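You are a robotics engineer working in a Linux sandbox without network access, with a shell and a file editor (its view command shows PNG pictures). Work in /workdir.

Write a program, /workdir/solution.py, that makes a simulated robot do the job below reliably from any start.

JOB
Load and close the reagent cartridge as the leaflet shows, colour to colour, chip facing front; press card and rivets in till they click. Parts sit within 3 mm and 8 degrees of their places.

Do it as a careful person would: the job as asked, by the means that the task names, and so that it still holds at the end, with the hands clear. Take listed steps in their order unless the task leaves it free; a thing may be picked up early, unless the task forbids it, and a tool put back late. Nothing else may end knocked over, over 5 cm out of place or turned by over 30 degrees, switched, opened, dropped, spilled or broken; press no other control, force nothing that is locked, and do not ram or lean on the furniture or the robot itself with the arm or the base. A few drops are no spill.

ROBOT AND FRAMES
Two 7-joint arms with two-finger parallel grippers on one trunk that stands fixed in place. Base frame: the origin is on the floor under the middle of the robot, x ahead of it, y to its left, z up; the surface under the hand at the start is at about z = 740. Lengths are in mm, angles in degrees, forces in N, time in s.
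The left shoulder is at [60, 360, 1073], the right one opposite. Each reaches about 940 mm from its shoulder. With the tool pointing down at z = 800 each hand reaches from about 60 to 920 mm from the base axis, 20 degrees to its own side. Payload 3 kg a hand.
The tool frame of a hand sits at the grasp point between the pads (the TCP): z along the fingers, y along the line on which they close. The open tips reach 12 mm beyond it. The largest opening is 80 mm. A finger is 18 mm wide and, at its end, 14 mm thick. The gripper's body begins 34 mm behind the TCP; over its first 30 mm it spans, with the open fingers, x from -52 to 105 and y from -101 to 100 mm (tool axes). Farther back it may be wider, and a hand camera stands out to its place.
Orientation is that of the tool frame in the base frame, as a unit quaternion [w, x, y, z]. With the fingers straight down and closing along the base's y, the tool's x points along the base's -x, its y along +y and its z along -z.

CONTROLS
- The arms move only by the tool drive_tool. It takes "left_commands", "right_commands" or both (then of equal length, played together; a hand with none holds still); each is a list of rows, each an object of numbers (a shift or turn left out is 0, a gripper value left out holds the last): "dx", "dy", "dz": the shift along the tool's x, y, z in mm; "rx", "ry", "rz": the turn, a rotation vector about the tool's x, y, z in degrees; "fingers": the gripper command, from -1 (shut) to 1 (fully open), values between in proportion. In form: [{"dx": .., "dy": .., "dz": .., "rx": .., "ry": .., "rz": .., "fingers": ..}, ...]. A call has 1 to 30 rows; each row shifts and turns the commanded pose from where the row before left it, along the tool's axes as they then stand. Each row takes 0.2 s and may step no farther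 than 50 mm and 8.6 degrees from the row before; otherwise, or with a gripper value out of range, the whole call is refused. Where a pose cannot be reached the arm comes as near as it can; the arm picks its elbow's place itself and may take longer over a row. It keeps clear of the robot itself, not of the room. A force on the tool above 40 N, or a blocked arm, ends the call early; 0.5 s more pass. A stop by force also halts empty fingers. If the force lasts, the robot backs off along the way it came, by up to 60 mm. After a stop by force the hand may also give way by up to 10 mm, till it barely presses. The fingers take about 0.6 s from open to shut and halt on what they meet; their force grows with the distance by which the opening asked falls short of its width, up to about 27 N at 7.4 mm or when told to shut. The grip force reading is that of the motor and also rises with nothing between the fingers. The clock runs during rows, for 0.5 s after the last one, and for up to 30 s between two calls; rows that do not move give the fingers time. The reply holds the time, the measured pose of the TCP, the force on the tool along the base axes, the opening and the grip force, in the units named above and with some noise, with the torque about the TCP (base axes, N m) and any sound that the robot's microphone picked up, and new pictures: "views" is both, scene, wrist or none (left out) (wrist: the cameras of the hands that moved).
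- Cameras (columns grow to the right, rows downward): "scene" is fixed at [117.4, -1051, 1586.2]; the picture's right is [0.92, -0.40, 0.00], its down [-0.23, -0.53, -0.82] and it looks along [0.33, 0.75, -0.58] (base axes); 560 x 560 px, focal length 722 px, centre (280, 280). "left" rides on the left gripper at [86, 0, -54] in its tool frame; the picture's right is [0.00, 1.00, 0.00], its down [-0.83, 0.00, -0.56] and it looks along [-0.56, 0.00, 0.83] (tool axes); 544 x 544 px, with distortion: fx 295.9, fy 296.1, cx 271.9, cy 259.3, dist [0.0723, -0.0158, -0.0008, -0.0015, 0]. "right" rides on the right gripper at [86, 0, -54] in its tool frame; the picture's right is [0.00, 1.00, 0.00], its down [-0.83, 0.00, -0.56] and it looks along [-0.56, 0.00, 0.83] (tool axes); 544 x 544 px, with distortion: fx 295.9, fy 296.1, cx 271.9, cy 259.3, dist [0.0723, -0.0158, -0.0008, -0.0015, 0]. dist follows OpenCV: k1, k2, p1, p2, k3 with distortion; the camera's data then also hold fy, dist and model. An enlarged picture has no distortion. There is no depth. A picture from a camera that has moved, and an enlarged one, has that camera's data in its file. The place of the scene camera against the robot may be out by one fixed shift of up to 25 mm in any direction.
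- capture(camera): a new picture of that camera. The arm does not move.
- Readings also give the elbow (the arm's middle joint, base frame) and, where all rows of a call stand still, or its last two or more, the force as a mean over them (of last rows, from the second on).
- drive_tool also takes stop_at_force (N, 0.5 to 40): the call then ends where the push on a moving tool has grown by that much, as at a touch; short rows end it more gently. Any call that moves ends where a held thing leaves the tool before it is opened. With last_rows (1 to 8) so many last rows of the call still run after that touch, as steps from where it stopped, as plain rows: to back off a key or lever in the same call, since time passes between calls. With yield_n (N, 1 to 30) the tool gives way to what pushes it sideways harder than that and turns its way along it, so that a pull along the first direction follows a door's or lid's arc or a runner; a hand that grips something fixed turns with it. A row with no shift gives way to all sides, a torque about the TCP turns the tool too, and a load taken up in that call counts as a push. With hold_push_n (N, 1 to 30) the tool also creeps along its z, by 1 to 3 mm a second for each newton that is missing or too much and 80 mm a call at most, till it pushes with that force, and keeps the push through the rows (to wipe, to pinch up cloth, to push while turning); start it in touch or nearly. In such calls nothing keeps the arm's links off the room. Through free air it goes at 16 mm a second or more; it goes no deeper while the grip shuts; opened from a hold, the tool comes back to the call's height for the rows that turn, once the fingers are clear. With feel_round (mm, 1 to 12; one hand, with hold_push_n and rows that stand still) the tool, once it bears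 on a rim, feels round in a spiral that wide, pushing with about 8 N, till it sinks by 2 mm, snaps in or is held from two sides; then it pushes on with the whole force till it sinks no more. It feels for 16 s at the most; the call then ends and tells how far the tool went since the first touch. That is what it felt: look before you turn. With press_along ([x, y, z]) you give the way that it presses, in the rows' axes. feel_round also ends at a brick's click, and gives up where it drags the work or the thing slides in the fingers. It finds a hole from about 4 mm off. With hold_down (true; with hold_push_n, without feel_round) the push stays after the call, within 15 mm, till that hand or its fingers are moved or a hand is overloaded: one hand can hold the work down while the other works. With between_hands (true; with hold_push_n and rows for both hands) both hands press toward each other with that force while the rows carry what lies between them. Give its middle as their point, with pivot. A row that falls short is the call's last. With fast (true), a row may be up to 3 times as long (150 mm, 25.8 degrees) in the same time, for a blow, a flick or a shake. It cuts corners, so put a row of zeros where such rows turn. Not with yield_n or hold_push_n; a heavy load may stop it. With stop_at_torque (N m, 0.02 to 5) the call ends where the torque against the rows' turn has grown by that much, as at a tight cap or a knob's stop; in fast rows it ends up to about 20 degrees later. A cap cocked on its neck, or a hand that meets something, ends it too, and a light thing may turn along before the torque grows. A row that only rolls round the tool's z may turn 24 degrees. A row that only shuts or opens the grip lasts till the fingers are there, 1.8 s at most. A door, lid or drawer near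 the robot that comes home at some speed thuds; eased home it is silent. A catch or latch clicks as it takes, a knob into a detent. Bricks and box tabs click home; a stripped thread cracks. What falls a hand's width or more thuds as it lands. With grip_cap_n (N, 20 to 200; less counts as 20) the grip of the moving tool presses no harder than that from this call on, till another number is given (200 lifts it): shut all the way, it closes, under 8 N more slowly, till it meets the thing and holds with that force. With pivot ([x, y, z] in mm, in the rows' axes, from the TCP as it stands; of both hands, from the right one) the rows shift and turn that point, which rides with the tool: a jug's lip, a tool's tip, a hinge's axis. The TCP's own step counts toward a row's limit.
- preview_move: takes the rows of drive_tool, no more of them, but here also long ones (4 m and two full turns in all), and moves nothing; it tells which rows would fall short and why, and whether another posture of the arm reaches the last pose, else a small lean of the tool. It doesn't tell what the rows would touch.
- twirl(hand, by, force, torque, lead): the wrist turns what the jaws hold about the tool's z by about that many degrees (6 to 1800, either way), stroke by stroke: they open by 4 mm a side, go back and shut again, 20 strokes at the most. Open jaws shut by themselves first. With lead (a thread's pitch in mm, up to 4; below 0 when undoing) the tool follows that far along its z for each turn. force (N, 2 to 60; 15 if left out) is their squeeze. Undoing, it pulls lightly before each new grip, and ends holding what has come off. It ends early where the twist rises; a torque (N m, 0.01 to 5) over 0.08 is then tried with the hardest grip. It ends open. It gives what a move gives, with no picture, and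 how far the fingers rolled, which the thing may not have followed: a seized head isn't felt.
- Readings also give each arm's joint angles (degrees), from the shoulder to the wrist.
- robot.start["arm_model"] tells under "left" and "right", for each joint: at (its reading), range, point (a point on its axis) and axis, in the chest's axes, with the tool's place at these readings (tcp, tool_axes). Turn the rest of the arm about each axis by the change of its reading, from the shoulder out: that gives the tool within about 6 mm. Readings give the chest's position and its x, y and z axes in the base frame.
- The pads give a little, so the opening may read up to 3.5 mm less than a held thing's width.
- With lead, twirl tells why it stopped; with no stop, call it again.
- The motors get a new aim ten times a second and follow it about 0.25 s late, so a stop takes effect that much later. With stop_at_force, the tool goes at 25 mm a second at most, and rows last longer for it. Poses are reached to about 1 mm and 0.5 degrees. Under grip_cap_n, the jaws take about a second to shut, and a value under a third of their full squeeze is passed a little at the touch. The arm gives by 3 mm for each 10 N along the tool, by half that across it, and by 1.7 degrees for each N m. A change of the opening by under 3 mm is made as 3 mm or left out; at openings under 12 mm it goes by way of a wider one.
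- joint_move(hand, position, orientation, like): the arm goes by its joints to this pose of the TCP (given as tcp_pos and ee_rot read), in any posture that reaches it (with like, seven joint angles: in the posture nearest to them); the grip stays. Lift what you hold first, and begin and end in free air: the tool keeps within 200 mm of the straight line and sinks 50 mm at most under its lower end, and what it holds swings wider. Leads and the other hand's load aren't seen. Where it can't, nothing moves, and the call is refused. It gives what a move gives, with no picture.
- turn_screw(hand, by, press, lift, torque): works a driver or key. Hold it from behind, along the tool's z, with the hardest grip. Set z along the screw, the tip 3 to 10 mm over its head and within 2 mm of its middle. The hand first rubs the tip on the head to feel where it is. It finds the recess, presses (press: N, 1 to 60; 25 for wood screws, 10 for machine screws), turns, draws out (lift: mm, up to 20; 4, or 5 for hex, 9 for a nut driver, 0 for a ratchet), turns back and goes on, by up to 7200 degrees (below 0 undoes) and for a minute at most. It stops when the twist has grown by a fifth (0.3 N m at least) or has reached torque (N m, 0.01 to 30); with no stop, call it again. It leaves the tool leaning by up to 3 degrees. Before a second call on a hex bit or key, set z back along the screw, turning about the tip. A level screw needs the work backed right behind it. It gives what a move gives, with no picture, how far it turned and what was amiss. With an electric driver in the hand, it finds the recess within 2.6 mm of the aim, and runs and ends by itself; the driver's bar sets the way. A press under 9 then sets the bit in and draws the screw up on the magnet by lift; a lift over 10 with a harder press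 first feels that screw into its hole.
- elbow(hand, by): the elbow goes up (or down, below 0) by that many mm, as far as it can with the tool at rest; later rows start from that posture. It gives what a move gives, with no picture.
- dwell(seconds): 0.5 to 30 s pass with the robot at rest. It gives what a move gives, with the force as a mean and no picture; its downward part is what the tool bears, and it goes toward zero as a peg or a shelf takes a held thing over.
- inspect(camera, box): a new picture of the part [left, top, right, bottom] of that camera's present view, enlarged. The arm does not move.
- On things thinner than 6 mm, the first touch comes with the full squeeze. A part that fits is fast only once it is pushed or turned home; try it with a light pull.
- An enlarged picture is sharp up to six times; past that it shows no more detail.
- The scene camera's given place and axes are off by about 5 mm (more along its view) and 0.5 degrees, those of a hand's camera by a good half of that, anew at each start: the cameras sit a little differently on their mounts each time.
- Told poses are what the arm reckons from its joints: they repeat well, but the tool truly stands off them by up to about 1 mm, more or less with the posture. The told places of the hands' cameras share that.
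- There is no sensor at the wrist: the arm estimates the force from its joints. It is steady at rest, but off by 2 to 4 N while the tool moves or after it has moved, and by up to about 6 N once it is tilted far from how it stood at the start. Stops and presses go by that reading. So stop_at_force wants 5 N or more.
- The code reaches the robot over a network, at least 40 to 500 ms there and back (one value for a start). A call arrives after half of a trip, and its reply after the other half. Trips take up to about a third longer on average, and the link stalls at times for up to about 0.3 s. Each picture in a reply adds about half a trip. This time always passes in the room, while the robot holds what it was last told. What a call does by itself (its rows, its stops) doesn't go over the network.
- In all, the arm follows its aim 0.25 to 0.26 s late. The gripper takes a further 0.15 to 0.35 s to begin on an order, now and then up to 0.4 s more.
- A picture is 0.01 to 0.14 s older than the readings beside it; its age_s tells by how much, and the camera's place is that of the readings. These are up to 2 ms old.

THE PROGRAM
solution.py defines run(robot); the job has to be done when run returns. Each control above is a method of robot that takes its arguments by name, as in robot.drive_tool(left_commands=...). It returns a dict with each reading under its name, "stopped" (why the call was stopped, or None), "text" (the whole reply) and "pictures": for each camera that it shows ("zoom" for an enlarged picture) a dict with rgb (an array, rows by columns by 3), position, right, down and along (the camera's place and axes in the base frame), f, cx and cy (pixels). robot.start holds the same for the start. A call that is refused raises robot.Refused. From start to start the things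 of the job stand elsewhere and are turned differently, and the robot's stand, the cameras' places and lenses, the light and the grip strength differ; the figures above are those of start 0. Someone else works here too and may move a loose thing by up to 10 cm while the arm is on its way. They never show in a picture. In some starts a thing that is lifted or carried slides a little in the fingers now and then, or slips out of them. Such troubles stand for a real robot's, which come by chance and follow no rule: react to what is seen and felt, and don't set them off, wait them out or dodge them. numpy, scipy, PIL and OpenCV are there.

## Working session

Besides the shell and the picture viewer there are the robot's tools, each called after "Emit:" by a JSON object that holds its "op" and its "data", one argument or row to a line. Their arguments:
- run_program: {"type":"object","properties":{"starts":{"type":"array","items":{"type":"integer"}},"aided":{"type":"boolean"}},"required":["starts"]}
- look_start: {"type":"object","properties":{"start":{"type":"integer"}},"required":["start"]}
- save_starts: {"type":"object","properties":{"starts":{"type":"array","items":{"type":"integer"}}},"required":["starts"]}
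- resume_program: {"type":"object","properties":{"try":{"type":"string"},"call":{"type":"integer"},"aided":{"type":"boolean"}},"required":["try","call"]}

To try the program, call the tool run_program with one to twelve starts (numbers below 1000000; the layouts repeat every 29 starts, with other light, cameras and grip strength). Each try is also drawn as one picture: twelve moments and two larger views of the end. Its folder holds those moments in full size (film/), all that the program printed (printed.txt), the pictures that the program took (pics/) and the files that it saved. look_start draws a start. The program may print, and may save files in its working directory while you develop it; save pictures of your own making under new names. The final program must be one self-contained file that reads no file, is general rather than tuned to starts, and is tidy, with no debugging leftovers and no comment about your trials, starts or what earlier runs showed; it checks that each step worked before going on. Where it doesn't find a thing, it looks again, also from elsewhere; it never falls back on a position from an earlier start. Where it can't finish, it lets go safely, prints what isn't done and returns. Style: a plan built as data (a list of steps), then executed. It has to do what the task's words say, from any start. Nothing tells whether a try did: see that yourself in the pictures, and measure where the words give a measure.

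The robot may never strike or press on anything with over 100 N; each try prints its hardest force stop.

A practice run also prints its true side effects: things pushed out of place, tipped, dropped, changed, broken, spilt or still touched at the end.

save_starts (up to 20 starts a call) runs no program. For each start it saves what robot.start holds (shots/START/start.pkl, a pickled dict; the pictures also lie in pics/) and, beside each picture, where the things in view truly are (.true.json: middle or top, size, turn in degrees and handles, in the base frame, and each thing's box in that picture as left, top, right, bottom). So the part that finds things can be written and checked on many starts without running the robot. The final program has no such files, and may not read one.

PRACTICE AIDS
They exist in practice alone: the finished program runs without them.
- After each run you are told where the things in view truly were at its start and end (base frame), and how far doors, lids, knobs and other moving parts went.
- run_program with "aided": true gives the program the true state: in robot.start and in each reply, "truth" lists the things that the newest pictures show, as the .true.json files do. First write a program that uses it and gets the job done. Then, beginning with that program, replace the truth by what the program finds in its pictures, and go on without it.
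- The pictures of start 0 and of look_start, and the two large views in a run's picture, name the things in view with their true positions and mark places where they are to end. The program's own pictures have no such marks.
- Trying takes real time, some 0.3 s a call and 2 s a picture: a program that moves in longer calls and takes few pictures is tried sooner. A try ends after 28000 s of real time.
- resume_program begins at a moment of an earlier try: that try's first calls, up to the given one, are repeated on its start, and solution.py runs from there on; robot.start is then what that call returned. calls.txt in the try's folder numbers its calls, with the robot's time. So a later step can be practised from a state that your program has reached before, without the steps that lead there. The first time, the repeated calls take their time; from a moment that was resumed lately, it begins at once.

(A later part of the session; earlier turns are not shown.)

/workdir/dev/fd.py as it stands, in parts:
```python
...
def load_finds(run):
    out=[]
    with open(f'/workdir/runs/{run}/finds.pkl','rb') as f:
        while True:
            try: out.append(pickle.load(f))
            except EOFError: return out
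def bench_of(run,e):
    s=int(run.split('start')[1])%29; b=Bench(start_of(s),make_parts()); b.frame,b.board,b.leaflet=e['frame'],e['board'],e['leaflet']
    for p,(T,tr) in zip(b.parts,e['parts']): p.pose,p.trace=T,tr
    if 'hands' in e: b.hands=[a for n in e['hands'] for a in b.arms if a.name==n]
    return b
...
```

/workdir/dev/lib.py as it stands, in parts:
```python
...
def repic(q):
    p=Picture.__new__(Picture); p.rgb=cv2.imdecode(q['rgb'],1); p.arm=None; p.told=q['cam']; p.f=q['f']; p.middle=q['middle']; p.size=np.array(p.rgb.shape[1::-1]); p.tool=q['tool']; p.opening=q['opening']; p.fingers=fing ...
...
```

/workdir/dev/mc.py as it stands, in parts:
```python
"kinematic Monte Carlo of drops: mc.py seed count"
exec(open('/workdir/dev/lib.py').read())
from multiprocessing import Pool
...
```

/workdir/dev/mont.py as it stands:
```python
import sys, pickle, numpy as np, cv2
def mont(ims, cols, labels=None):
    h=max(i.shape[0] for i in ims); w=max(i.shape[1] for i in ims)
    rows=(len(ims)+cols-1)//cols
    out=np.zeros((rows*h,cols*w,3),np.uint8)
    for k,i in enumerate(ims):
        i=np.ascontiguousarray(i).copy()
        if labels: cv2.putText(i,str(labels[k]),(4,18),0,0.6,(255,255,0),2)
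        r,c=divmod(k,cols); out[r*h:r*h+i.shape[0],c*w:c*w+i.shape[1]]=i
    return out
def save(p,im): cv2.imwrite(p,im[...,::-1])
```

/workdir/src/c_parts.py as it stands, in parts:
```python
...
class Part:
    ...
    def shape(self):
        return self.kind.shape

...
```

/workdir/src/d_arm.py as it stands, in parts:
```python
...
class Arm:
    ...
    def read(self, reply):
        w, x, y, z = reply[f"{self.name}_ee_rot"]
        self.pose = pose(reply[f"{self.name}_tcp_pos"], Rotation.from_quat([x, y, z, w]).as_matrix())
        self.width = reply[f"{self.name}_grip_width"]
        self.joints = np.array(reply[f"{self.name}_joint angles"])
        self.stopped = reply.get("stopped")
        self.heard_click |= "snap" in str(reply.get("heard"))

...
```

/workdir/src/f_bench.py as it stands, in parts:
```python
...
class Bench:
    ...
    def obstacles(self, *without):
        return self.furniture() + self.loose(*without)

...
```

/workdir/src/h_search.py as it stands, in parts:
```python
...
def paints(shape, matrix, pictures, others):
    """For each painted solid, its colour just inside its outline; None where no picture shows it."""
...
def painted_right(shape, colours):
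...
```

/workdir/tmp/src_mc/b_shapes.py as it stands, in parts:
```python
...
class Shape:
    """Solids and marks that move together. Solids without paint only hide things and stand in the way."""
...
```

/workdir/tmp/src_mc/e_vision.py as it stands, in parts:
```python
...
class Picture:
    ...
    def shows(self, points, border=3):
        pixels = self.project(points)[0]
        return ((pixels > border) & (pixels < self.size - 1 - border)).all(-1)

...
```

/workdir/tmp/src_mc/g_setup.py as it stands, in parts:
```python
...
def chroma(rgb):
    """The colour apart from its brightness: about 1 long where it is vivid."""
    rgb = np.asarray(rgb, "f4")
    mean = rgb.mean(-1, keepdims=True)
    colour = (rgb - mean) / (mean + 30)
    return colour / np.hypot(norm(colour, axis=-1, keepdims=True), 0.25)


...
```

```bash
cd /workdir && cat src/k_handle.py src/m_run.py src/f_bench.py
```

```text
# ---------------------------------------------------------------- handling the parts

def is_holding(arm, hold):
    return arm.is_loaded and 0.4 * hold.width < arm.width < hold.width + 4


def open_round(bench, move, tool, most):
    """Open the fingers as wide as there is room for round the part, by that much more than the least at most."""
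    openings = least_opening(move.grip, tool) + np.arange(0, most + 1, 3)
    obstacles = bench.obstacles()
    costs = [crowding(carried(tool[None], points), needs, obstacles)[0] for points, needs in map(hand_skin, openings)]
    move.arm.set_opening(openings[np.argmin(costs)])


def pick(bench, move):
    """Take the part, having made sure that it is still there."""
    part, arm, hold = move.part, move.arm, move.grip
    part.pose = move.start
    open_round(bench, move, part.pose @ hold.tool, 9)
    bench.travel(arm, raised(part.pose @ hold.tool, HOVER))
    if spot_check(bench, part, arm, spread([4, 4, 0.6], [1, 1, 5])) > 3.5:
        raise Trouble(f"the {part.name} has shifted")
    move.start, move.held = part.pose, hold.tool
    tool = part.pose @ hold.tool
    arm.drive(raised(tool, HOVER - 10))
    if arm.feel(tool) > 2.5:
        part.lose()
        part.mishaps.append((arm, hold))
        raise Trouble(f"the fingers met something on their way to the {part.name}")
    arm.set_opening(0)
    part.lose()
    arm.drive(raised(arm.aim, MARGIN), step=8)
    if not is_holding(arm, hold):
        raise Trouble(f"the fingers are {arm.width:.0f} mm apart where the {part.name} should be between them")


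def load_of(move):
    """Points on the held part, in tool axes."""
    return moved(inv(move.held), move.part.shape.skin)


def measure_grip(move, picture):
    """The tool's pose in the axes of the part that it holds, as the picture shows it; None if it does not."""
    shape, tool = move.part.shape, picture.tool
    expected, pads = tool @ inv(move.held), moved(move.held, (0, 0, 3))
    if picture.opening < move.grip.width - 2:
        squash = move.held @ np.diag([1, max(picture.opening / move.grip.width, 0.85), 1, 1]) @ inv(move.held)
        shape = Shape(shape.at(squash), shape.marks, shape.spacing)

    def fitted(guess, shifts, turns):
        return fit(shape, guess, [picture], spread(shifts, turns, tool[:3, :3]), slack=0.05, pivot=pads)

    best = fitted(expected, [0.8, 0.3, 0.6], [0.6, 1, 0.6])
    shifted = norm(moved(best.pose, pads) - moved(expected, pads)) > 1.6
    if shifted or best.quality < 0.66:
        starts = [tool @ shift(z=slide) @ turn("y", swing) @ inv(move.held)
                  for slide, swing in itertools.product((0, 6, 12), (0, -14, 14))]
        loose = max((fitted(start, [4, 0.5, 4], [1, 8, 1]) for start in starts), key=lambda result: result.quality)
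        best = loose if loose.quality > best.quality + 0.1 * (not shifted) else best
    return inv(best.pose) @ tool if best.quality > 0.45 else None


def measure_seat(bench, move, picture):
    """The cartridge's pose as the picture shows it round the seat; the arm's own reckoning counts as well."""
    part, arm = move.part, move.arm
    others = part.shape.at(picture.tool @ inv(move.held))
    shape, others = (BORES, others) if part.kind is RIVETS else (CARTRIDGE, others + bench.loose())
    result = fit(shape, arm.frame, [picture], spread([2, 2, 0.4], [0.1, 0.1, 0.4]), others, (4, 2, 0.7),
                 slack=0.05, pivot=part.seat[:3, 3])
    return result.pose if result.found[0] > 0.55 else arm.frame


def aim(bench, move):
    """Carry the part to above its goal and measure both; tells whether the grip is still as planned."""
    part, arm = move.part, move.arm
    foot = moved(move.goal, part.shape.corners)[:, 2].min()
    tool = raised(move.goal @ move.held, bench.point(0, 0, POST_TOP)[2] - foot if move.seats else 0)
    if move.seats:
        tool = pose(-36 * tool[:3, 2] * [1, 1, 0]) @ tool
    bench.travel(arm, raised(tool, MARGIN), load_of(move))
    middle, goal = (moved(matrix, part.shape.centre) for matrix in (arm.pose @ inv(move.held), move.goal))
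    picture = arm.picture(0.7 * middle + 0.3 * goal, part.shape.radius + 38)
    held = measure_grip(move, picture)
    if held is None:
        return not move.seats
    move.held = held
    if np.any(np.greater(gap(held, move.grip.tool), (2.5, 4))):
        move.grip = Grip(held, move.grip.width)
        return False
    if move.seats:
        move.goal = measure_seat(bench, move, picture) @ inv(bench.frame) @ move.goal
    return True


def lower(bench, move):
    """Bring the part down to its goal, feeling for the hole if it meets a rim; tells whether it got there."""
    arm, kind, tool = move.arm, move.part.kind, move.goal @ move.held
    above, deep_enough = raised(tool, arm.aim[2, 3] - tool[2, 3]), tool[2, 3] + (1.8 + kind.catch / 2 if move.seats else 3)
    arm.drive(above, None)
    arm.heard_click = False
    arm.feel(tool, step=2.5)
    for options in ({}, {"feel_round": 3}):
        if arm.pose[2, 3] > deep_enough and is_holding(arm, move.grip) and move.seats:
            arm.press(10, rows=4, **options)
    if arm.pose[2, 3] < deep_enough:
        return True
    arm.rise(above[2, 3])
    return False


def push_in(arm):
    """Push till there is a click, harder if need be."""
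    for force in (16, 24, 30):
        if not arm.heard_click:
            arm.press(force)


def let_go(bench, move):
    """Open the fingers, draw them up, and see how the part stands."""
    part, arm = move.part, move.arm
    by_edges = part.kind is CARDS and move.grip.width > 10
    if part.kind is CARDS and not by_edges and angle(move.goal[:3, 0], bench.frame[:3, 0]) < 90:
        push_in(arm)
    part.pose, part.clicked = arm.pose @ inv(move.held), arm.heard_click
    open_round(bench, move, arm.pose, 3)
    arm.rise(arm.pose[2, 3] + HOVER)
    if move.seats and not by_edges:
        arm.drive(None)
        part.pose = raised(move.goal, -part.kind.catch * part.clicked)
        spot_check(bench, part, arm, spread([1.5, 1.5, 0.05 if part.clicked else 4], [2] * 3))
    else:
        part.lose()
        search(bench, [part])


def carry_out(bench, move):
    """Make a move. If the part will not go where it should, it is set down elsewhere."""
    bench.move = move
    pick(bench, move)
    for count in range(6):
        if aim(bench, move) and lower(bench, move):
            return let_go(bench, move)
        other = plan_onward(bench, move.part, {(move.arm, move.grip): (0, move.start)}, may_seat=count < 2)
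        if other is None or not is_holding(move.arm, move.grip):
            break
        move.goal, move.seats = other.goal, other.seats
    raise Trouble(f"the {move.part.name} did not go where it should")


def recover(bench):
    """Leave the hand empty and clear after a move went wrong; what it still holds goes back where it was."""
    move, bench.move = bench.move, None
    if move is None:
        return
    part, arm = move.part, move.arm
    part.mishaps.append((arm, move.grip))
    if part.pose is None and move.held is not None and arm.opening == 0:
        with suppress(Trouble):
            if arm.is_loaded:
                bench.travel(arm, raised(move.start @ move.held, 25), load_of(move))
        if arm.is_loaded:
            arm.feel(raised(arm.aim, TABLE_HEIGHT - arm.aim[2, 3]), step=3)
        arm.set_opening(arm.width + 7)
        part.trace = arm.pose @ inv(move.held)
    arm.rise(max(arm.pose[2, 3] + 20, CRUISE_HEIGHT + 20))


def drag(bench, move):
    """Lay the shut fingertips lightly on the part and draw it along."""
    part, arm = move.part, move.arm
    bench.move, part.pose = move, move.start
    arm.set_opening(0)
    bench.travel(arm, raised(part.pose @ move.grip.tool, 50))
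    if spot_check(bench, part, arm, spread([4, 4, 0.6], [1, 1, 5])) > 3.5:
        raise Trouble(f"the {part.name} has shifted")
    arm.feel(raised(part.pose @ move.grip.tool, -2), force=6, step=2.5)
    way = move.goal[:3, 3] - move.start[:3, 3]
    arm.drive(None, None, pose(way) @ arm.aim, step=2.5, **arm.pushing(7))
    arm.rise(arm.pose[2, 3] + 50)
    part.pose = move.goal
    part.lose()
    search(bench, [part])


def press_home(bench, part):
    """Press on the part's top with shut fingertips till it clicks."""
    tips = Grip(shift(z=part.shape.corners[:, 2].max() + 12) @ FINGERS_DOWN, 0)
    poses = np.array([bench.frame @ part.seat @ turn("z", spin) for spin in range(0, 360, 30)])
    found = best_of(holds(bench, poses, [(arm, tips) for arm in bench.hands], bench.obstacles(part)), poses)
    move = joined(part, found, found)
    if move is None:
        raise Trouble(f"no hand can press on the {part.name}")
    bench.move, arm = move, move.arm
    arm.set_opening(0)
    bench.travel(arm, raised(move.goal @ tips.tool, 50))
    spot_check(bench, part, arm, spread([2, 2, 2], [3] * 3))
    tool = pose(moved(part.pose, tips.tool[:3, 3]), arm.aim[:3, :3])
    arm.drive(raised(tool, 10))
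    arm.heard_click = False
    arm.feel(raised(tool, -2), step=2)
    push_in(arm)
    proud = arm.pose[2, 3] - (move.goal @ tips.tool)[2, 3]
    part.clicked = arm.heard_click or abs(proud) < 1.8
    arm.rise(tool[2, 3] + 50)
    arm.drive(None)
    part.pose = raised(part.pose, proud * (not part.clicked) - bench.misfit(part)[1])
    spot_check(bench, part, arm, spread([1.5, 1.5, 0.05], [2] * 3))


# ---------------------------------------------------------------- the job

def is_done(bench, part):
    return bench.is_seated(part) and (part.clicked or not part.kind.catch)


def awaits_click(bench, part):
    aside, above, turned_by = bench.misfit(part)
    return bool(part.kind.catch) and aside < 6 and above < part.kind.catch + 5 and turned_by < 12


@contextmanager
def attempt(bench):
    """After a mishap, say what it was and leave the hand ready to go on."""
    try:
        yield
    except Trouble as trouble:
        print(f"Trying again: {trouble}.")
        recover(bench)


def clear_back(bench):
    """Bring forward what lies behind the cartridge, while a hand can still reach over it."""
    for part in bench.parts:
        with attempt(bench):
            if part.pose is not None and abs(bench.local(part.middle)[0]) < 130 and bench.local(part.middle)[1] > 55:
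                move = plan_move(bench, part, may_seat=False)
                if move:
                    carry_out(bench, move)


def load(bench, *parts):
    """Bring the parts into their seats, going on from whatever is found after a mishap."""
    for _ in range(10 + 4 * len(parts)):
        with attempt(bench):
            search(bench, parts)
            left = [part for part in parts if part.pose is not None and not is_done(bench, part)]
            if not left:
                break
            unpressed = [part for part in left if awaits_click(bench, part)]
            if unpressed:
                press_home(bench, unpressed[0])
            else:
                move = next_move(bench, left)
                (drag if move.drags else carry_out)(bench, move)
    for part in parts:
        if not is_done(bench, part):
            raise Trouble(f"the {part.name} is {'nowhere to be seen' if part.pose is None else 'not in its seat'}")


def check(bench, *parts):
    """Look the parts over, and put right those that are not in their seats."""
    inspect_seats(bench, parts)
    load(bench, *parts)


def clear_hands(bench):
    for arm in bench.arms:
        bench.park(arm)


TANK_NAMES = [f"{colour} tank" for colour in BAYS]
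VIAL_NAMES = [f"{colour} vial" for colour in WELLS]
RIVET_NAMES = [f"{corner} rivet" for corner in POSTS]
PLAN = [
    ("find the cartridge", set_up, []),
    ("find the parts", survey, []),
    ("clear the space behind the cartridge", clear_back, []),
    ("load the tanks", load, TANK_NAMES),
    ("load the back row of vials", load, VIAL_NAMES[:4]),
    ("load the front row of vials", load, VIAL_NAMES[4:]),
    ("press in the card and load the tube", load, ["chip card", "library tube"]),
    ("check the load", check, [*TANK_NAMES, *VIAL_NAMES, "chip card", "library tube"]),
    ("put on the cover", load, ["cover"]),
    ("press in the rivets", load, RIVET_NAMES),
    ("check the cover and the rivets", check, ["cover", *RIVET_NAMES]),
    ("take the hands away", clear_hands, []),
]


def run(robot):
    parts = {part.name: part for part in make_parts()}
    bench = Bench(robot, list(parts.values()))
    for number, (title, action, names) in enumerate(PLAN):
        try:
            action(bench, *[parts[name] for name in names])
        except (Trouble, robot.Refused) as trouble:
            print(f"Stopped: {trouble}. Not done: {'; '.join(step[0] for step in PLAN[number:])}.")
            with suppress(Trouble, robot.Refused):
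                recover(bench)
                clear_hands(bench)
            return
        print(f"Done: {title}.")


# ---------------------------------------------------------------- getting about

FINGER_SKIN, PALM_SKIN, WRIST_SKIN = skin(FINGER, 4), skin(PALM[:5], 10), skin(PALM[5:], 20)
CRUISE_HEIGHT = TABLE_HEIGHT + 100     # the least for an empty hand
MARGIN = 12                            # kept all round the hand and its load on their way
SLIDE = 6                              # kept below them as well, since a load may slide in the fingers


def hand_skin(opening):
    """Points on the hand in tool axes, and the room that each of them needs."""
    pieces = [(moved(matrix, FINGER_SKIN), 0.7) for matrix in finger_poses(opening)] + [(PALM_SKIN, 4), (WRIST_SKIN, 14)]
    return (np.concatenate([points for points, _ in pieces]),
            np.concatenate([np.full(len(points), float(room)) for points, room in pieces]))


def crowding(points, needs, obstacles, comfort=5.0):
    """For each row of points, how tight it is among the obstacles: 0 with room to spare, inf with too little."""
    count, width = points.shape[:2]
    tightness, points = np.zeros(count), points.reshape(-1, 3)
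    needs = np.broadcast_to(needs, (count, width)).ravel()
    reach = needs + comfort
    depth = points[:, 2] - reach
    places = np.arange(len(points))
    for solid in sorted(obstacles, key=lambda solid: -solid.high[2]):
        places = places[(depth[places] < solid.high[2]) & np.isfinite(tightness)[places // width]]
        near = places
        for axis in (0, 1):
            values = points[near, axis]
            near = near[(values > solid.low[axis] - reach[near]) & (values < solid.high[axis] + reach[near])]
        if len(near):
            room = np.full(count, comfort)
            np.minimum.at(room, near // width, solid.clearance(points[near]) - needs[near])
            tightness += np.where(room < 0, np.inf, (1 - room / comfort) ** 2)
    return tightness


def carried(tools, points):
    """The points as they lie with each of the poses."""
    return points @ tools[:, :3, :3].transpose(0, 2, 1) + tools[:, None, :3, 3]


class Relief:
    """For each place, the height above which there is the margin to all obstacles."""
    CELL, CORNER, SIZE = 4, np.array([-100, -1300]), np.array([350, 650])

    def __init__(self, obstacles):
        heights = np.zeros(self.SIZE, "f4")
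        for solid in obstacles:
            area = tuple(map(slice, self.cells(solid.low), self.cells(solid.high) + 1))
            places = np.moveaxis(np.mgrid[area], 0, -1) * self.CELL + self.CORNER
            heights[area] = np.maximum(heights[area], solid.top(places))
        disc = cv2.getStructuringElement(cv2.MORPH_ELLIPSE, (2 * MARGIN // self.CELL + 1,) * 2)
        self.heights = cv2.dilate(heights, disc) + MARGIN

    def cells(self, points):
        return np.rint((points[..., :2] - self.CORNER) / self.CELL).astype(int).clip(0, self.SIZE - 1)

    def lift(self, points):
        """For each row of points, by how much it has to be raised."""
        cells = self.cells(points)
        return (self.heights[cells[..., 0], cells[..., 1]] - points[..., 2]).max(1)


class Bench:
    """What is known of the work place, and how the hands get about in it."""

    def __init__(self, robot, parts):
        self.robot, self.parts = robot, parts
        self.arms = [Arm(robot, name) for name in ("left", "right")]
        self.hands = list(self.arms)      # the arms that are fit for work
        self.frame = self.leaflet = None  # the poses of the cartridge and the leaflet
        self.board = None                # that of the mat with its racks, on which the cartridge has some play
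        self.move = None                 # the move that was begun last
        self.album = []                  # the pictures taken while setting up

    def point(self, u, v, w=0.0):
        return moved(self.frame, (u, v, w))

    def local(self, points):
        return moved(inv(self.frame), points)

    def furniture(self):
        if self.frame is None:
            return []
        board = self.frame if self.board is None else self.board
        fixed = [solid.at(board) for solid in (TABLE, MAT, PARTITION, *FIXTURES.solids)] + CARTRIDGE.at(self.frame)
        return fixed + (LEAFLET.at(self.leaflet) if self.leaflet is not None else [])

    def loose(self, *without):
        return [solid for part in self.parts if part.pose is not None and part not in without
                for solid in part.shape.at(self.frame @ part.seat if self.is_seated(part) else part.pose)]

    def obstacles(self, *without):
        return self.furniture() + self.loose(*without)

    def misfit(self, part):
        """How far the part is from its seat: sideways (mm), upward (mm) and in angle."""
        if part.pose is None:
            return np.full(3, np.inf)
        offset = inv(self.frame @ part.seat) @ part.pose
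        away = moved(offset, part.shape.centre) - part.shape.centre
        span = part.kind.symmetry
        twist = (heading(offset[:, 0]) + span / 2) % span - span / 2 if span else 0
        above = (moved(offset, part.shape.corners) - part.shape.corners)[:, 2].max()
        return np.array([norm(away[:2]), above, np.hypot(angle(offset[:3, 2], UP), twist)])

    def is_seated(self, part):
        return bool((abs(self.misfit(part)) < (4.5, 2.8, 6)).all())

    def floor(self, point, solids):
        """The height of what lies under the point, edges aside."""
        below = [solid.high[2] for solid in solids
                 if norm(solid.centre[:2] - point[:2]) < solid.radius and solid.clearance(point * [1, 1, 0]) < -2]
        return max(below, default=0.0)

    def effort(self, arm, tools, obstacles):
        """How awkward each pose is for the arm itself; inf where it cannot take it."""
        _, awkward, forearm = arm.postures(tools)
        return awkward + crowding(forearm, 72.0, obstacles, comfort=40.0)

    def park(self, arm):
        if not arm.parked:
            self.travel(arm, arm.upright([470, 780 * np.sign(arm.shoulder[1]), 1020], arm.roll(arm.aim)), alone=False)
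            arm.parked = True

    def free_route(self, arm, target, load):
        """A way to above the target that stays clear of everything.

        A load goes slowly, and where it would not fall far or out of reach.
        """
        obstacles = self.obstacles()
        relief, direct = Relief(obstacles), arm.route(target, 24 if len(load) else 40)
        points = np.r_[hand_skin(arm.width)[0][::2], load]
        if not len(load):
            direct[:, 2, 3] = np.maximum(direct[:, 2, 3], CRUISE_HEIGHT)
        steps = np.arange(len(direct))
        kept = [0, -1] if len(load) else steps
        slopes = 12 * np.maximum(abs(steps - steps[:, None]) - 0.5, 0)
        routes = []
        for swerves in itertools.product((0, -30, 30, -60, 60, -100, -150) if len(load) else (0, -70, -150), repeat=2):
            tools = direct.copy()
            tools[:, 0, 3] += np.interp(steps / steps[-1], (0, 0.25, 0.75, 1), (0, *swerves, 0))
            tools = arm.drawn_in(tools)
            lifts = relief.lift(carried(tools, points)) + SLIDE
            lifts[kept] = np.maximum(lifts[kept], 0)
            tools[:, 2, 3] = (tools[:, 2, 3] + lifts - slopes).max(1)
            astray = np.maximum(abs(self.local(tools[:, :3, 3])[:, 1] + 90) - 110, 0).mean() if len(load) else 0
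            cost = tools[:, 2, 3].mean() + 0.06 * np.abs(swerves).sum() + 0.4 * astray
            routes += [(cost + lift, raised(tools, lift)) for lift in (0, 40, 100, 200)]
        for cost, tools in sorted(routes, key=lambda route: route[0]):
            if cost < CRUISE_HEIGHT + 450 and np.isfinite(crowding(arm.postures(tools)[2], 70.0, obstacles)).all():
                return tools
        raise Trouble(f"the {arm.name} hand finds no free way")

    def travel(self, arm, target, load=np.zeros((0, 3)), alone=True):
        """Bring the tool to the pose from above, with the load (points in tool axes) clear of everything."""
        if alone:
            self.park(self.arms[arm is self.arms[0]])
        for again in (False, True):
            if again or not len(load):
                arm.unwind(max(arm.aim[2, 3] - 10, CRUISE_HEIGHT + 40))
            first, *onward = self.free_route(arm, target, load)
            arm.drive(first, *[None] * int(first[2, 3] - arm.aim[2, 3] > 3), *onward, None, target, None, step=48)
            if arm.stopped:
                raise Trouble(f"a move was {arm.stopped.split(';')[0]}")
            if arm.is_at(target):
                return
        raise Trouble(f"the {arm.name} hand cannot reach its place")

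    def viewpoint(self, arm, target, distance, roll, slant):
        """The pose with the fingers down from which the camera sees the target at that slant from above."""
        ahead = arm.mount[:3, 3] + distance * turn("y", -slant)[:3, 2]
        tool = arm.upright(target, roll)
        return tool @ shift(*-ahead)

    def look(self, target, radius, roll=0.0, distance=250.0, slant=20.0, arm=None):
        """A picture of the target from above, the hand turned by about that much."""
        obstacles, choices = self.obstacles(), []
        for candidate in [arm] if arm else self.hands:
            offsets = np.array(list(itertools.product((0, 20, -20, 45, -45), (0, 50, 110), (0, 43 - slant))))
            tools = np.array([self.viewpoint(candidate, target, distance + farther, roll + aside, slant + lower)
                              for aside, farther, lower in offsets])
            points, needs = hand_skin(80)
            costs = (self.effort(candidate, tools, obstacles) + crowding(carried(tools, points), needs + 15, obstacles)
                     + abs(offsets) @ [0.04, 0.01, 0.06] + 0.7 * candidate.parked)
            choices.append((costs.min(), candidate, tools[costs.argmin()]))
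        cost, arm, tool = min(choices, key=lambda choice: choice[0])
        if not np.isfinite(cost):
            raise Trouble("no hand can look there")
        self.travel(arm, tool)
        return arm.picture(target, radius)
```

```bash
cd /workdir && cat dev/lib.py dev/fd.py tests/trace.py tests/drops.py dev/tr.sh; ls runs | tail -12; grep -n "def chroma" -A6 src/*.py; cat src/c_models.py | sed -n 1,89p
```

```text
"exec the src files into this namespace, with offline helpers"
import sys,glob,pickle,time,os,json
sys.path.insert(0,'/workdir/dev')
from mont import mont,save
for _f in sorted(glob.glob('/workdir/src/*.py')): exec(compile(open(_f).read(),_f,'exec'))
np.set_printoptions(precision=2,suppress=True,linewidth=170)
class FakeRobot:
    class Refused(Exception): pass
    def __init__(s,start): s.start=start
def start_of(n): return FakeRobot(pickle.load(open(f'/workdir/shots/{n}/start.pkl','rb')))
def show(pic,items=(),k=1,gamma=.7,flip=True):
    im=(255*(pic.rgb/255.)**gamma).astype('u1')
    if k!=1: im=cv2.resize(im,None,fx=k,fy=k,interpolation=cv2.INTER_CUBIC)
    for it in items:
        pts,col=it if isinstance(it,tuple) else (it,(255,0,0))
        for q in (pic.project(pts)[0]+.5)*k-.5:
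            if abs(q).max()<1e4: cv2.circle(im,(int(round(q[0]*16)),int(round(q[1]*16))),16,col,-1,cv2.LINE_AA,4)
    return np.ascontiguousarray(im[::-1,::-1]) if flip else im
def load_log(s):
    "bench + pictures of the newest collect run of that start"
    f=sorted(glob.glob(f'/workdir/runs/*_start{s}/log.pkl'))[-1]; D=pickle.load(open(f,'rb'))
    b=Bench(FakeRobot(D['start']),[]); b.frame=D['frame']; P={}
    for e in D['log']:
        a=[a for a in b.arms if a.name==e['arm']][0]; a.width=e['width']
        p=Picture(e['data'],a); p.truth=e['truth']; P.setdefault(e['tag'],[]).append(p)
    return b,P
def load_cal(s):
    b,P=load_log(s); b.frame,b.leaflet,C=pickle.load(open(f'/workdir/tmp/cal{s}.pkl','rb'))
    for a,c in zip(b.arms,C): a.correction=c
    b.board=b.frame
    return b,P
def truths(b,P):
    T={}
    for k in P:
        for p in P[k]:
            tr=p.truth
            if isinstance(tr,dict): tr=tr.get('things',tr)
            for t in tr or []:
                if 'centre' in t and 'shirt' not in t['name']: T[(t['name'],tuple(np.round(np.array(t['centre'])/3)))]=t
    return list(T.values())
def crops(pics,c,r=45,items=(),n=6,size=300,others=()):
    out=[]
    for p in pics:
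        if not p.shows(np.array(c,float),10): continue
        q,sc=p.project(np.array(c,float)); k=size/(2*r*sc); M=np.array([[k,0,size/2-k*q[0]],[0,k,size/2-k*q[1]]])
        im=cv2.warpAffine((255*(p.rgb/255.)**.65).astype('u1'),M,(size,size),flags=cv2.INTER_CUBIC)
        for sh,T in items:
            for x in p.project(p.outline(sh,T,list(others))[0])[0]@M[:,:2].T+M[:,2]: cv2.circle(im,(int(x[0]*16),int(x[1]*16)),13,(255,0,0),-1,cv2.LINE_AA,4)
        out.append(im[::-1,::-1])
    return (out+[np.zeros((size,size,3),'u1')]*n)[:n]
def plan_view(b,pics,k=1.3):
    "ortho mosaic of the bench with the believed parts"
    us,vs=np.arange(-520,520,1/k),np.arange(170,-300,-1/k); pts=moved(b.frame,np.stack(np.meshgrid(us,vs,[0.]),-1)[:,:,0]); im=np.zeros(pts.shape,'u1'); best=np.full(pts.shape[:2],1e9)
    for p in pics:
        d=norm(pts-p.eye,axis=2)+1e9*~p.shows(pts); m=d<best; best[m]=d[m]; im[m]=sample((255*(p.rgb/255.)**.65).astype('u1'),p.project(pts)[0])[m]
    for p in b.parts:
        if p.pose is None: continue
        for s in p.shape.at(p.pose):
            q=(b.local(s.corners)[:,:2]*[1,-1]+[520,170])*k; cv2.polylines(im,[cv2.convexHull(q.astype('i4'))],True,(255,0,0),1)
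    return im
def load_parts(s):
    b,P=load_cal(s); b.parts=make_parts()
    for p,T in zip(b.parts,pickle.load(open(f'/workdir/tmp/parts{s}.pkl','rb'))): p.pose=T
    return b,P
def load_fits(run):
    d=glob.glob(f'/workdir/runs/{run}')[0]; out=[]
    with open(d+'/fits.pkl','rb') as f:
        while True:
            try: out.append(pickle.load(f))
            except EOFError: break
    return out
def repic(q):
    p=Picture.__new__(Picture); p.rgb=cv2.imdecode(q['rgb'],1); p.arm=None; p.told=q['cam']; p.f=q['f']; p.middle=q['middle']; p.size=np.array(p.rgb.shape[1::-1]); p.tool=q['tool']; p.opening=q['opening']; p.fingers=fingers(p.tool,p.opening); return p
def fit_view(e,size=480,k=0):
    p=repic(e['pics'][k]); sh=globals()[e['shape']]; oth=[Solid(c,None,a) for c,a in e['others']]
    im=show(p,[(p.outline(sh,e['pose'],oth)[0],(255,0,0))],k=size/p.size[0]); cv2.putText(im,'%d %s'%(e['n'],e['ctx']),(4,16),0,.5,(255,255,0),1); return im
exec(open('/workdir/dev/fd.py').read())
"helpers for finds.pkl"
def load_finds(run):
    out=[]
    with open(f'/workdir/runs/{run}/finds.pkl','rb') as f:
        while True:
            try: out.append(pickle.load(f))
            except EOFError: return out
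def bench_of(run,e):
    s=int(run.split('start')[1])%29; b=Bench(start_of(s),make_parts()); b.frame,b.board,b.leaflet=e['frame'],e['board'],e['leaflet']
    for p,(T,tr) in zip(b.parts,e['parts']): p.pose,p.trace=T,tr
    if 'hands' in e: b.hands=[a for n in e['hands'] for a in b.arms if a.name==n]
    return b
def find_at(run,n):
    e=[e for e in load_finds(run) if 'pics' in e and e['n']<=n][-1]; return bench_of(run,e),[repic(q) for q in e['pics']],e
def plan_at(run,n):
    e=[e for e in load_finds(run) if 'plan' in e and e['n']<=n][-1]; b=bench_of(run,e); return b,[p for p in b.parts if p.name in e['plan']]
def why(b,p,T,holdsel=None):
    obs=b.obstacles(p); o=[]
    for i,h in enumerate(p.kind.grips):
        if holdsel and i not in holdsel: continue
        for P in alike(p.kind,T)[:2]:
            t=P@h.tool
            if t[2,2]>-.25 or abs(t[2,1])>.6: continue
            pts,nd=hand_skin(least_opening(h,t)); pts=moved(t,pts); c=[(s.clearance(pts)-nd).min() for s in obs]; k=np.argmin(c)
            o.append('g%d %.1f@%s %s'%(i,c[k],b.local(obs[k].centre).round().astype(int),[(a.postures(t[None])[0][0].round().astype(int).tolist(),round(b.effort(a,t[None],obs)[0],1)) for a in b.hands] if c[k]>0 else ''))
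    print('; '.join(o).replace('  ',' ').replace('np.float64','')[:600])
# dev tail: logs calls into trace.txt and fits into fits.pkl
import pickle as _pk, time as _t, functools as _ft
_LOG=open('trace.txt','w'); _FITS=open('fits.pkl','wb'); _S={'b':None,'n':0,'t0':_t.time(),'ctx':[]}
np.set_printoptions(precision=1,suppress=True,linewidth=200)
def _log(*a): print('%4d'%_S['n'],*a,file=_LOG,flush=True)
def _loc(T):
    b=_S['b']; return 'None' if T is None else '%s t%.1f'%(b.local(T[:3,3]),angle(T[:3,2],UP))
def _safe(f,*a,**k):
    try: f(*a,**k)
    except Exception as e: _log('HOOK ERROR',repr(e))
def _wrap(name,after=None,before=None):
    f=globals()[name]
    @_ft.wraps(f)
    def g(*a,**k):
        if before: _safe(before,*a,**k)
        _S['ctx'].append(name)
        try: r=f(*a,**k)
        except Trouble as e: _log(name,'TROUBLE',e); raise
        finally: _S['ctx'].pop()
        if after: _safe(after,r,*a,**k)
        return r
    globals()[name]=g
_B=Bench.__init__
def _init(s,robot,parts):
    class R:
        def __getattr__(_,k):
            v=getattr(robot,k)
            if k in ('start','Refused'): return v
            def call(**kw):
                _S['n']+=1
                if k=='joint_move':
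                    a=s.arms[kw['hand']=='right']; _log('   unwind',a.name,a.joints.round().astype(int),np.round(kw['like']).astype(int))
                try: r=v(**kw)
                except robot.Refused as e: _log('REFUSED',k,e); raise
                if r.get('stopped') or r.get('heard') or 'hold_push_n' in kw:
                    h='left' if 'left_commands' in kw or kw.get('hand')=='left' else 'right'
                    _log('   .',_S['ctx'][-1:],{x:kw[x] for x in ('hold_push_n','feel_round') if x in kw},s.local(r[h+'_tcp_pos']) if s.frame is not None else '','F',r[h+'_force'],'w',r[h+'_grip_width'],r.get('heard') or '',(r.get('stopped') or '').split('): ')[-1][:40])
                if 'out of reach' in r.get('text',''): _log('   SHORT',_S['ctx'][-1:],[l for l in r['text'].split('\n') if 'out of reach' in l][0].split('(')[-1][:90],r[('left' if 'left_commands' in kw else 'right')+'_joint angles'])
                if r.get('truth'):
                    tr=r['truth']; tr=tr.get('things',tr) if isinstance(tr,dict) else tr
                    _S.setdefault('truth',[]).append((_S['n'],[(t['name'],t['centre']) for t in tr if 'centre' in t]))
                return r
            return call
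    _B(s,R(),parts); _S['b']=s
Bench.__init__=_init
def _pp(p): return dict(rgb=cv2.imencode('.jpg',p.rgb,[1,95])[1],told=p.told,f=p.f,middle=p.middle,cam=p.camera,tool=p.tool,opening=p.opening,arm=p.arm.name)
_names={id(v):k for k,v in list(globals().items()) if isinstance(v,Shape)}
def _afit(r,shape,guess,pictures,prior,others=(),*a,**k):
    c=_S['ctx'][-1] if _S['ctx'] else ''
    if c in ('spot_check','measure_grip','measure_seat','inspect_seats'):
        d=pose_change(guess,r.pose,k['pivot'] if 'pivot' in k else shape.centre); A=pictures[0].tool[:3,:3] if c=='measure_grip' else _S['b'].frame[:3,:3]
        if c=='measure_grip': _S.setdefault('q',[]).append('%.2f'%r.quality); _S['best']=r
        if c=='measure_grip' and len(_S['q'])>1: return
        if c=='measure_grip': pass
        elif c!='inspect_seats' or r.quality<.6: _log('   fit',c,_names[id(shape)],'shown %.2f q %.2f'%(r.shown.sum(),r.found@r.shown/(r.shown.sum()+1e-6)),d[:3]@A,np.degrees(d[3:])@A)
        if c!='inspect_seats' or shape is CARTRIDGE: _pk.dump(dict(n=_S['n'],ctx=c,shape=_names[id(shape)],guess=guess,pose=r.pose,pics=[_pp(p) for p in pictures],others=[(o.corners,o.axes) for o in others if norm(o.centre-guess[:3,3])<o.radius+150],frame=_S['b'].frame),_FITS); _FITS.flush()
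_wrap('fit',_afit)
def _amg(r,m,pic):
    d=np.zeros(6) if r is None else pose_change(inv(m.grip.tool),inv(r),moved(m.grip.tool,(0,0,3))); _log('   grip',m.part.name.split()[-1],'NONE' if r is None else '',d[:3],np.degrees(d[3:]),'q',*_S.pop('q'))
_wrap('measure_grip',_amg)
for _n in ('spot_check','measure_seat','pick','aim','push_in','recover','search','review','scan'): _wrap(_n)
_wrap('calibrate',lambda r,arm,shape,*a:_log('calibrate',arm.name,_names[id(shape)],'%.2f'%r[1],r[0][:3,3],'%.2f'%heading(r[0][:,0]),arm.correction[:3,3]))
_wrap('find_leaflet',lambda r,*a:_log('leaflet',_loc(r)))
_FINDS=open('finds.pkl','wb')
def _bfp(b,pics,levels):
    _S['miss']=[p for p in b.parts if p.pose is None]
    if len(pics)<14 or len(_S['miss'])>12: _pk.dump(dict(n=_S['n'],pics=[_pp(p) for p in pics],levels=levels,frame=b.frame,board=b.board,leaflet=b.leaflet,parts=[(p.pose,p.trace) for p in b.parts],truth=_S.get('truth',[])[-len(pics):]),_FINDS); _FINDS.flush()
def _bnm(b,parts): _pk.dump(dict(n=_S['n'],plan=[p.name for p in parts],frame=b.frame,board=b.board,leaflet=b.leaflet,hands=[a.name for a in b.hands],parts=[(p.pose,p.trace) for p in b.parts]),_FINDS); _FINDS.flush()
_wrap('next_move',None,_bnm)
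_wrap('find_parts',lambda r,b,pics,levels:_log('find_parts',len(pics),'pics;',[(p.name,_loc(p.pose)) for p in _S['miss'] if len(_S['miss'])<6 or p.pose is None],'doubt',[p.name for p in r]),_bfp)
_wrap('examine',lambda r,*a,**k:_S['ctx'][-1:]==['make_sure'] and _log('   sure',[(round(x.evidence),round(x.quality,2)) for x in r]))
_wrap('make_sure'); _wrap('plan_onward',lambda r,b,p,st,*a,**k:len(st)==1 and r and _S['ctx'][-1:]==['carry_out'] and _log('   replan','c%.1f'%r.cost,'SEAT' if r.seats else _loc(r.goal)))
_tl=lambda m,T:round(angle(-(T@m.grip.tool)[:3,2],UP))
_wrap('carry_out',None,lambda b,m:_log('MOVE',m.part.name,m.arm.name,'c%.1f'%m.cost,'grip',m.part.kind.grips.index(m.grip),'tilt',_tl(m,m.start),_tl(m,m.goal),'from',_loc(m.start),'SEAT' if m.seats else 'to '+_loc(m.goal),'(%ds)'%(_t.time()-_S['t0'])))
_wrap('drag',None,lambda b,m:_log('DRAG',m.part.name,m.arm.name,'c%.1f'%m.cost,_loc(m.start),_loc(m.goal)))
_wrap('lower',lambda r,b,m:_log('   lower',r,'err',(m.arm.pose[:3,3]-(m.goal@m.held)[:3,3])@b.frame[:3,:3],'w',m.arm.width))
_wrap('let_go',lambda r,b,m:m.seats and _log('   misfit',b.misfit(m.part)))
_wrap('press_home',lambda r,b,p:_log('   misfit',b.misfit(p),p.clicked),lambda b,p:_log('PRESS',p.name))
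_wrap('inspect_seats',lambda r,b,ps:_log('inspect',' '.join(str(b.misfit(p)) for p in ps)))
# dev tail (after trace.py): drops parts on purpose, goes on after failed steps
_RATE={CARDS:.9,TUBES:.6,COVERS:.7,TANKS:.35,VIALS:.15,RIVETS:.3}; _D={'armed':False,'count':{},'rng':None}
_call=Arm.call
def _dcall(s,rows,**o):
    b=_S['b']
    if _D['armed'] and _S['ctx'][-1:]==['aim'] and s is b.move.arm:
        _D['armed']=False; r=_D['rng']; k=min(int(min(r.uniform(0,1),r.uniform(0,1.3))*(len(rows)-2)),len(rows)-3)
        _call(s,rows[:k]+[dict(x,fingers=min((s.width+7)/40-1,1.)) for x in rows[k:k+3]],**o)
        _log('DROP',b.move.part.name,'%d/%d'%(k,len(rows)),b.local(moved(s.pose@inv(b.move.held),b.move.part.shape.centre)))
        s.aim=s.pose; s.stopped='stopped: the held thing left the tool'
    else: _call(s,rows,**o)
Arm.call=_dcall
def _arm_drop(r,b,m):
    if _D['rng'] is None: _D['rng']=np.random.default_rng(int(abs(b.frame[1,3])*1000))
    n=_D['count'].get(m.part.name,0); _D['count'][m.part.name]=n+1
    _D['armed']=_D['rng'].random()<_RATE[m.part.kind]*(1 if n==0 else .1)
_wrap('pick',_arm_drop)
_BAD=[]
def _soft(f):
    def g(b,*ps):
        ps=[p for p in ps if p not in _BAD]
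        try: f(b,*ps)
        except Trouble as e:
            if not ps: raise
            print('FAILED',e); _log('FAILED',e); _BAD.extend(p for p in ps if not is_done(b,p))
    return g
PLAN=[(t,_soft(a),n) for t,a,n in PLAN]
#!/bin/bash
# tr.sh run from to [pattern]
awk -v a=$2 -v b=$3 '$1>=a && $1<=b' /workdir/runs/$1/trace.txt | grep -v "carry_out TROUBLE" | grep "${4:-.}" | sed 's/  */ /g; s/\[ /[/g; s/ \]/]/g; s/\([0-9][0-9]\)\.[0-9]*/\1/g; s/ ([0-9]*s)//; s/hold_push_n/push/; s/the force on the tool changed by as much/touch/'"; s/'//g" | cut -c1-${W:-150}
023_start4
023_start5
023_start8
024_start11
025_start12
025_start13
025_start17
025_start21
025_start22
025_start26
025_start3
025_start6
src/g_setup.py:5:def chroma(rgb):
src/g_setup.py-6-    """The colour apart from its brightness: about 1 long where it is vivid."""
src/g_setup.py-7-    rgb = np.asarray(rgb, "f4")
src/g_setup.py-8-    mean = rgb.mean(-1, keepdims=True)
src/g_setup.py-9-    colour = (rgb - mean) / (mean + 30)
src/g_setup.py-10-    return colour / np.hypot(norm(colour, axis=-1, keepdims=True), 0.25)
src/g_setup.py-11-


# ---------------------------------------------------------------- what there is
# Bench axes: from the middle of the cartridge's underside to the right, to the back and up.

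TABLE_HEIGHT = 740.0
MAT_THICKNESS = 8.0
WELL_TOP = 35.2
POST_TOP = 64.3
WELLS = {colour: (12 + 28 * column, row)
         for row, colours in ((27, "red orange yellow green"), (-27, "blue purple pink brown"))
         for column, colour in enumerate(colours.split())}
BAYS = {"teal": (-94, 14), "black": (-60, 14), "cream": (-26, 14)}
SOCKET = (-88, -36)
SLOT = (-42, -38)
POSTS = {"front left": (-121, -40), "back left": (-121, 40), "front right": (121, -28), "back right": (121, 28)}
VIAL_HOLES = [(182 + 42 * column, row) for row in (-96, -54) for column in range(4)]
RIVET_HOLES = [(-185 - 40 * column, -170) for column in range(4)]
TUBE_STAND = (-180, -95)
CARD_STAND = (-265, -95)
RING_COLOURS = {"red": (215, 75, 70), "orange": (230, 140, 80), "yellow": (225, 200, 80), "green": (80, 190, 110),
                "blue": (80, 135, 215), "purple": (155, 110, 210), "pink": (230, 140, 180), "brown": (160, 110, 70)}

BORES = Shape([], [ring(*post, POST_TOP, 3.25) for post in POSTS.values()])
CARTRIDGE = Shape(
    [block((-130, 130), (-50, 50), (0, 4)),
     block((-4, 112), (-47, 47), (0, 35)),
     block((-111, -9), (-22, 45), (0, 35)),
     block((-60, -24), (-43, -33), (0, 32.5)),
     turned([(9, 0), (9, 35)], None, *SOCKET),
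     *[turned([(7.5, 0), (7.5, 60)], None, *post) for post in POSTS.values()],
     *[turned([(5.2, 60), (5.2, POST_TOP)], None, *post) for post in POSTS.values()]],
    [*[ring(*well, WELL_TOP, 13) for well in WELLS.values()],
     *BORES.marks, ring(*SOCKET, 35, 5.8, hole=True)])

TABLE = block((-900, 900), (-275, 450), (-40, -MAT_THICKNESS))
MAT = block((-340, 340), (-224, 80), (-MAT_THICKNESS, 0))
PARTITION = block((-900, 900), (420, 450), (0, 450))
FIXTURES = Shape(
    [block((160, 330), (-118, -32), (0, 20)),
     block((-326, -164), (-191, -149), (0, 17)),
     block((-194, -166), (-109, -81), (0, 16)),
     block((-284, -246), (-101, -89), (0, 10)),
     *[block((u - 16, u + 16), (v - 16, v + 16), (0, 8)) for u in (-121, 121) for v in (-41, 41)],
     block((-620, -400), (130, 330), (-8, 40))],
    [*[ring(*hole, 20, 8.3, hole=True) for hole in VIAL_HOLES],
     *[ring(*hole, 17, 3.25, hole=True) for hole in RIVET_HOLES]])

LEAFLET = Shape([block((-211.5, 211.5), (0, 3), (0, 303), "light").at(turn("x", -30))], spacing=8)

VIAL = Shape([turned([(6, 0), (8, 3), (8, 42)], "light"), turned([(9, 42), (9, 54), (8, 55)], "vivid")],
             [ring(0, 0, 55, 4.5)])
TANK = Shape([block((-14, 14), (-28, 28), (0, 43), "light", 1.5), block((-14, 14), (-28, 28), (43, 55), "any", 1.5)],
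             [ring(0, 0, 55, 8)], spacing=3)
TUBE = Shape([turned([(4, 0), (5.5, 2.5), (5.5, 34.5)], "any"), turned([(6.6, 34.5), (6.6, 44), (6, 45)], "light")],
             [ring(0, 0, 45, 3.3)], spacing=1.5)
CARD = Shape([block((-14.9, 14.9), (-2, 2), (0, 36), "green", 0.8)],
             [*[stroke((x, -2.3, 23), (x, -2.3, 31.5), (0, -1, 0), 4) for x in (-5, 5)],
              *[stroke((-5, -2.3, z), (5, -2.3, z), (0, -1, 0), 4) for z in (23, 31.5)],
              *[stroke((-12.5, -2.1, z), (12.5, -2.1, z), (0, -1, 0), 5) for z in (12.5, 20.5)],
              *[stroke((x, -1.5, 35.8), (x, 1.5, 35.8), (x / 50, 0, 0), 4) for x in (-14.7, 14.7)]])
RIVET = Shape([turned([(1.8, 0), (3, 3), (3, 13)], "dark"), turned([(8.4, 13), (8.4, 23), (7, 25)], "dark")],
              [ring(0, 0, 25, 7)], spacing=1.2)
COVER = Shape([block((-130, 130), (-50, 50), (0, 4), "light"), block((-7.5, 44.5), (-7, 7), (4, 24))],
              [*[ring(*well, 4, 6.5, hole=True) for well in WELLS.values()],
               *[ring(*bay, 4, 11, hole=True) for bay in BAYS.values()],
               *[ring(*post, 4, 5.8, hole=True) for post in POSTS.values()],
               ring(*SOCKET, 4, 5, hole=True)], spacing=6)

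# The hand, in tool axes. A finger is given from its pad's face outward.
FINGER = [block((-9, 9), (0, 14), (-6, 12)), block((-9, 9), (8, 18), (-12, -6)),
          block((-10, 10), (8, 22), (-18, -12)), block((-11, 11), (4, 25), (-34, -18))]
PALM = [block((-18, 18), (-101, 101), (-50, -34)), block((-26, 26), (-101, 101), (-110, -50)),
        block((-52, -26), (-16, 16), (-82, -45)), block((26, 87), (-13, 13), (-100, -70)),
        block((-12, 14), (-13, 13), (-30, 0)).at(shift(85, 0, -57) @ turn("y", -34)),
        turned([(46, -295), (46, -110)]), block((-30, 30), (-100, 100), (-165, -110))]
PAD = Shape([], [stroke((8.8, 9.3, -3), (8.8, 9.3, 8), (1, 0, 0), 12),
                 stroke((8.8, 2, -5.65), (8.8, 8, -5.65), (1, 0, 0)),
                 stroke((-6, 8.2, -5.65), (6, 8.2, -5.65), (0, 0, -1), 12),
                 stroke((-8.8, 2, -5.65), (-8.8, 7, -5.65), (0, 0, -1))])


def finger_poses(opening):
    return [np.diag([1.0, side, 1, 1]) @ shift(y=opening / 2) for side in (1, -1)]


def fingers(tool, opening):
    """The parts of the hand that its own camera sees."""
    return [solid.at(tool @ matrix) for matrix in finger_poses(opening) for solid in FINGER] + [PALM[0].at(tool)]
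```

```bash
cd /workdir && cat > tmp/pt.py <<'E'
exec(open('/workdir/dev/lib.py').read())
R={}
def add(tag,b,pics):
    for p in b.parts:
        if p.pose is None: continue
        near=[q for q in pics if q.shows(p.middle)]
        if not near: continue
        oth=b.obstacles(p)
        for mode,cols in [('all',paints(p.shape,p.pose,near,oth))]+[('one',paints(p.shape,p.pose,[q],oth)) for q in near]:
            for s,c in zip(p.shape.solids,cols):
                if c is not None and s.paint in('light','dark','green','vivid'): R.setdefault((s.paint,mode),[]).append((tag,p.name,c,painted_right(Shape([s]),[c])))
for run in sorted(glob.glob('runs/025_*')):
    run=run[5:]; F=load_finds(run); e=[e for e in F if 'pics' in e][0]; pl=[e for e in F if 'plan' in e][0]
    add(run,bench_of(run,pl),[repic(q) for q in e['pics']])
for k,v in R.items():
    bad=[x for x in v if not x[3]]; print(k,len(v),len(bad))
    for x in bad[:14]: print('    ',x[0],x[1],x[2].astype(int),round(float(norm(chroma(x[2]))),2))
for k in ('light','vivid'):
    print(k,np.percentile([norm(chroma(x[2])) for x in R[k,'all']],[0,1,5,50,95,99,100]))
print(np.percentile([(x[2].mean(),np.ptp(x[2])) for x in R['dark','all']],[0,5,50,95,100],axis=0).T)
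E
export OMP_NUM_THREADS=1 OPENBLAS_NUM_THREADS=1; time python3 tmp/pt.py
```

```text
('light', 'all') 104 2
     025_start12 teal tank [117 203 187] 0.79
     025_start13 yellow vial [101 102  57] 0.78
('light', 'one') 405 14
     025_start12 teal tank [117 227 215] 0.84
     025_start12 teal tank [ 71 203 187] 0.91
     025_start12 orange vial [200 151 112] 0.8
     025_start12 green vial [74 92 60] 0.65
     025_start12 brown vial [184 145 111] 0.76
     025_start13 yellow vial [48 49 41] 0.31
     025_start13 yellow vial [219 183  52] 0.94
     025_start13 green vial [58 94 63] 0.74
     025_start17 orange vial [191 152 119] 0.74
     025_start21 teal tank [ 72 163 160] 0.88
     025_start22 orange vial [192 146 138] 0.66
     025_start26 red vial [199 147 136] 0.71
     025_start26 blue vial [ 95 140 165] 0.78
     025_start6 red vial [129  39  39] 0.95
('vivid', 'all') 64 0
('vivid', 'one') 245 2
     025_start3 pink vial [251 196 228] 0.53
     025_start6 pink vial [251 207 225] 0.43
('green', 'all') 8 0
('green', 'one') 38 0
('dark', 'all') 63 0
('dark', 'one') 234 11
     025_start12 back left rivet [90 90 86] 0.11
     025_start21 front left rivet [92 93 93] 0.01
     025_start21 front left rivet [101 101 101] 0.0
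     025_start3 front right rivet [86 87 87] 0.04
     025_start6 front left rivet [80 89 99] 0.41
     025_start6 front left rivet [28 39 50] 0.67
     025_start6 front left rivet [61 70 82] 0.51
     025_start6 front left rivet [77 86 97] 0.44
     025_start6 front right rivet [78 85 95] 0.38
     025_start6 back right rivet [ 81  89 100] 0.41
     025_start6 back right rivet [27 37 49] 0.68
light [0.01 0.01 0.05 0.21 0.48 0.77 0.79]
vivid [0.68 0.69 0.74 0.9  0.96 0.97 0.97]
[[12.5  14.73 32.33 69.17 81.  ]
 [ 0.    0.78  3.5  17.37 19.25]]
real	0m2.051s
user	0m1.894s
sys	0m0.088s
```

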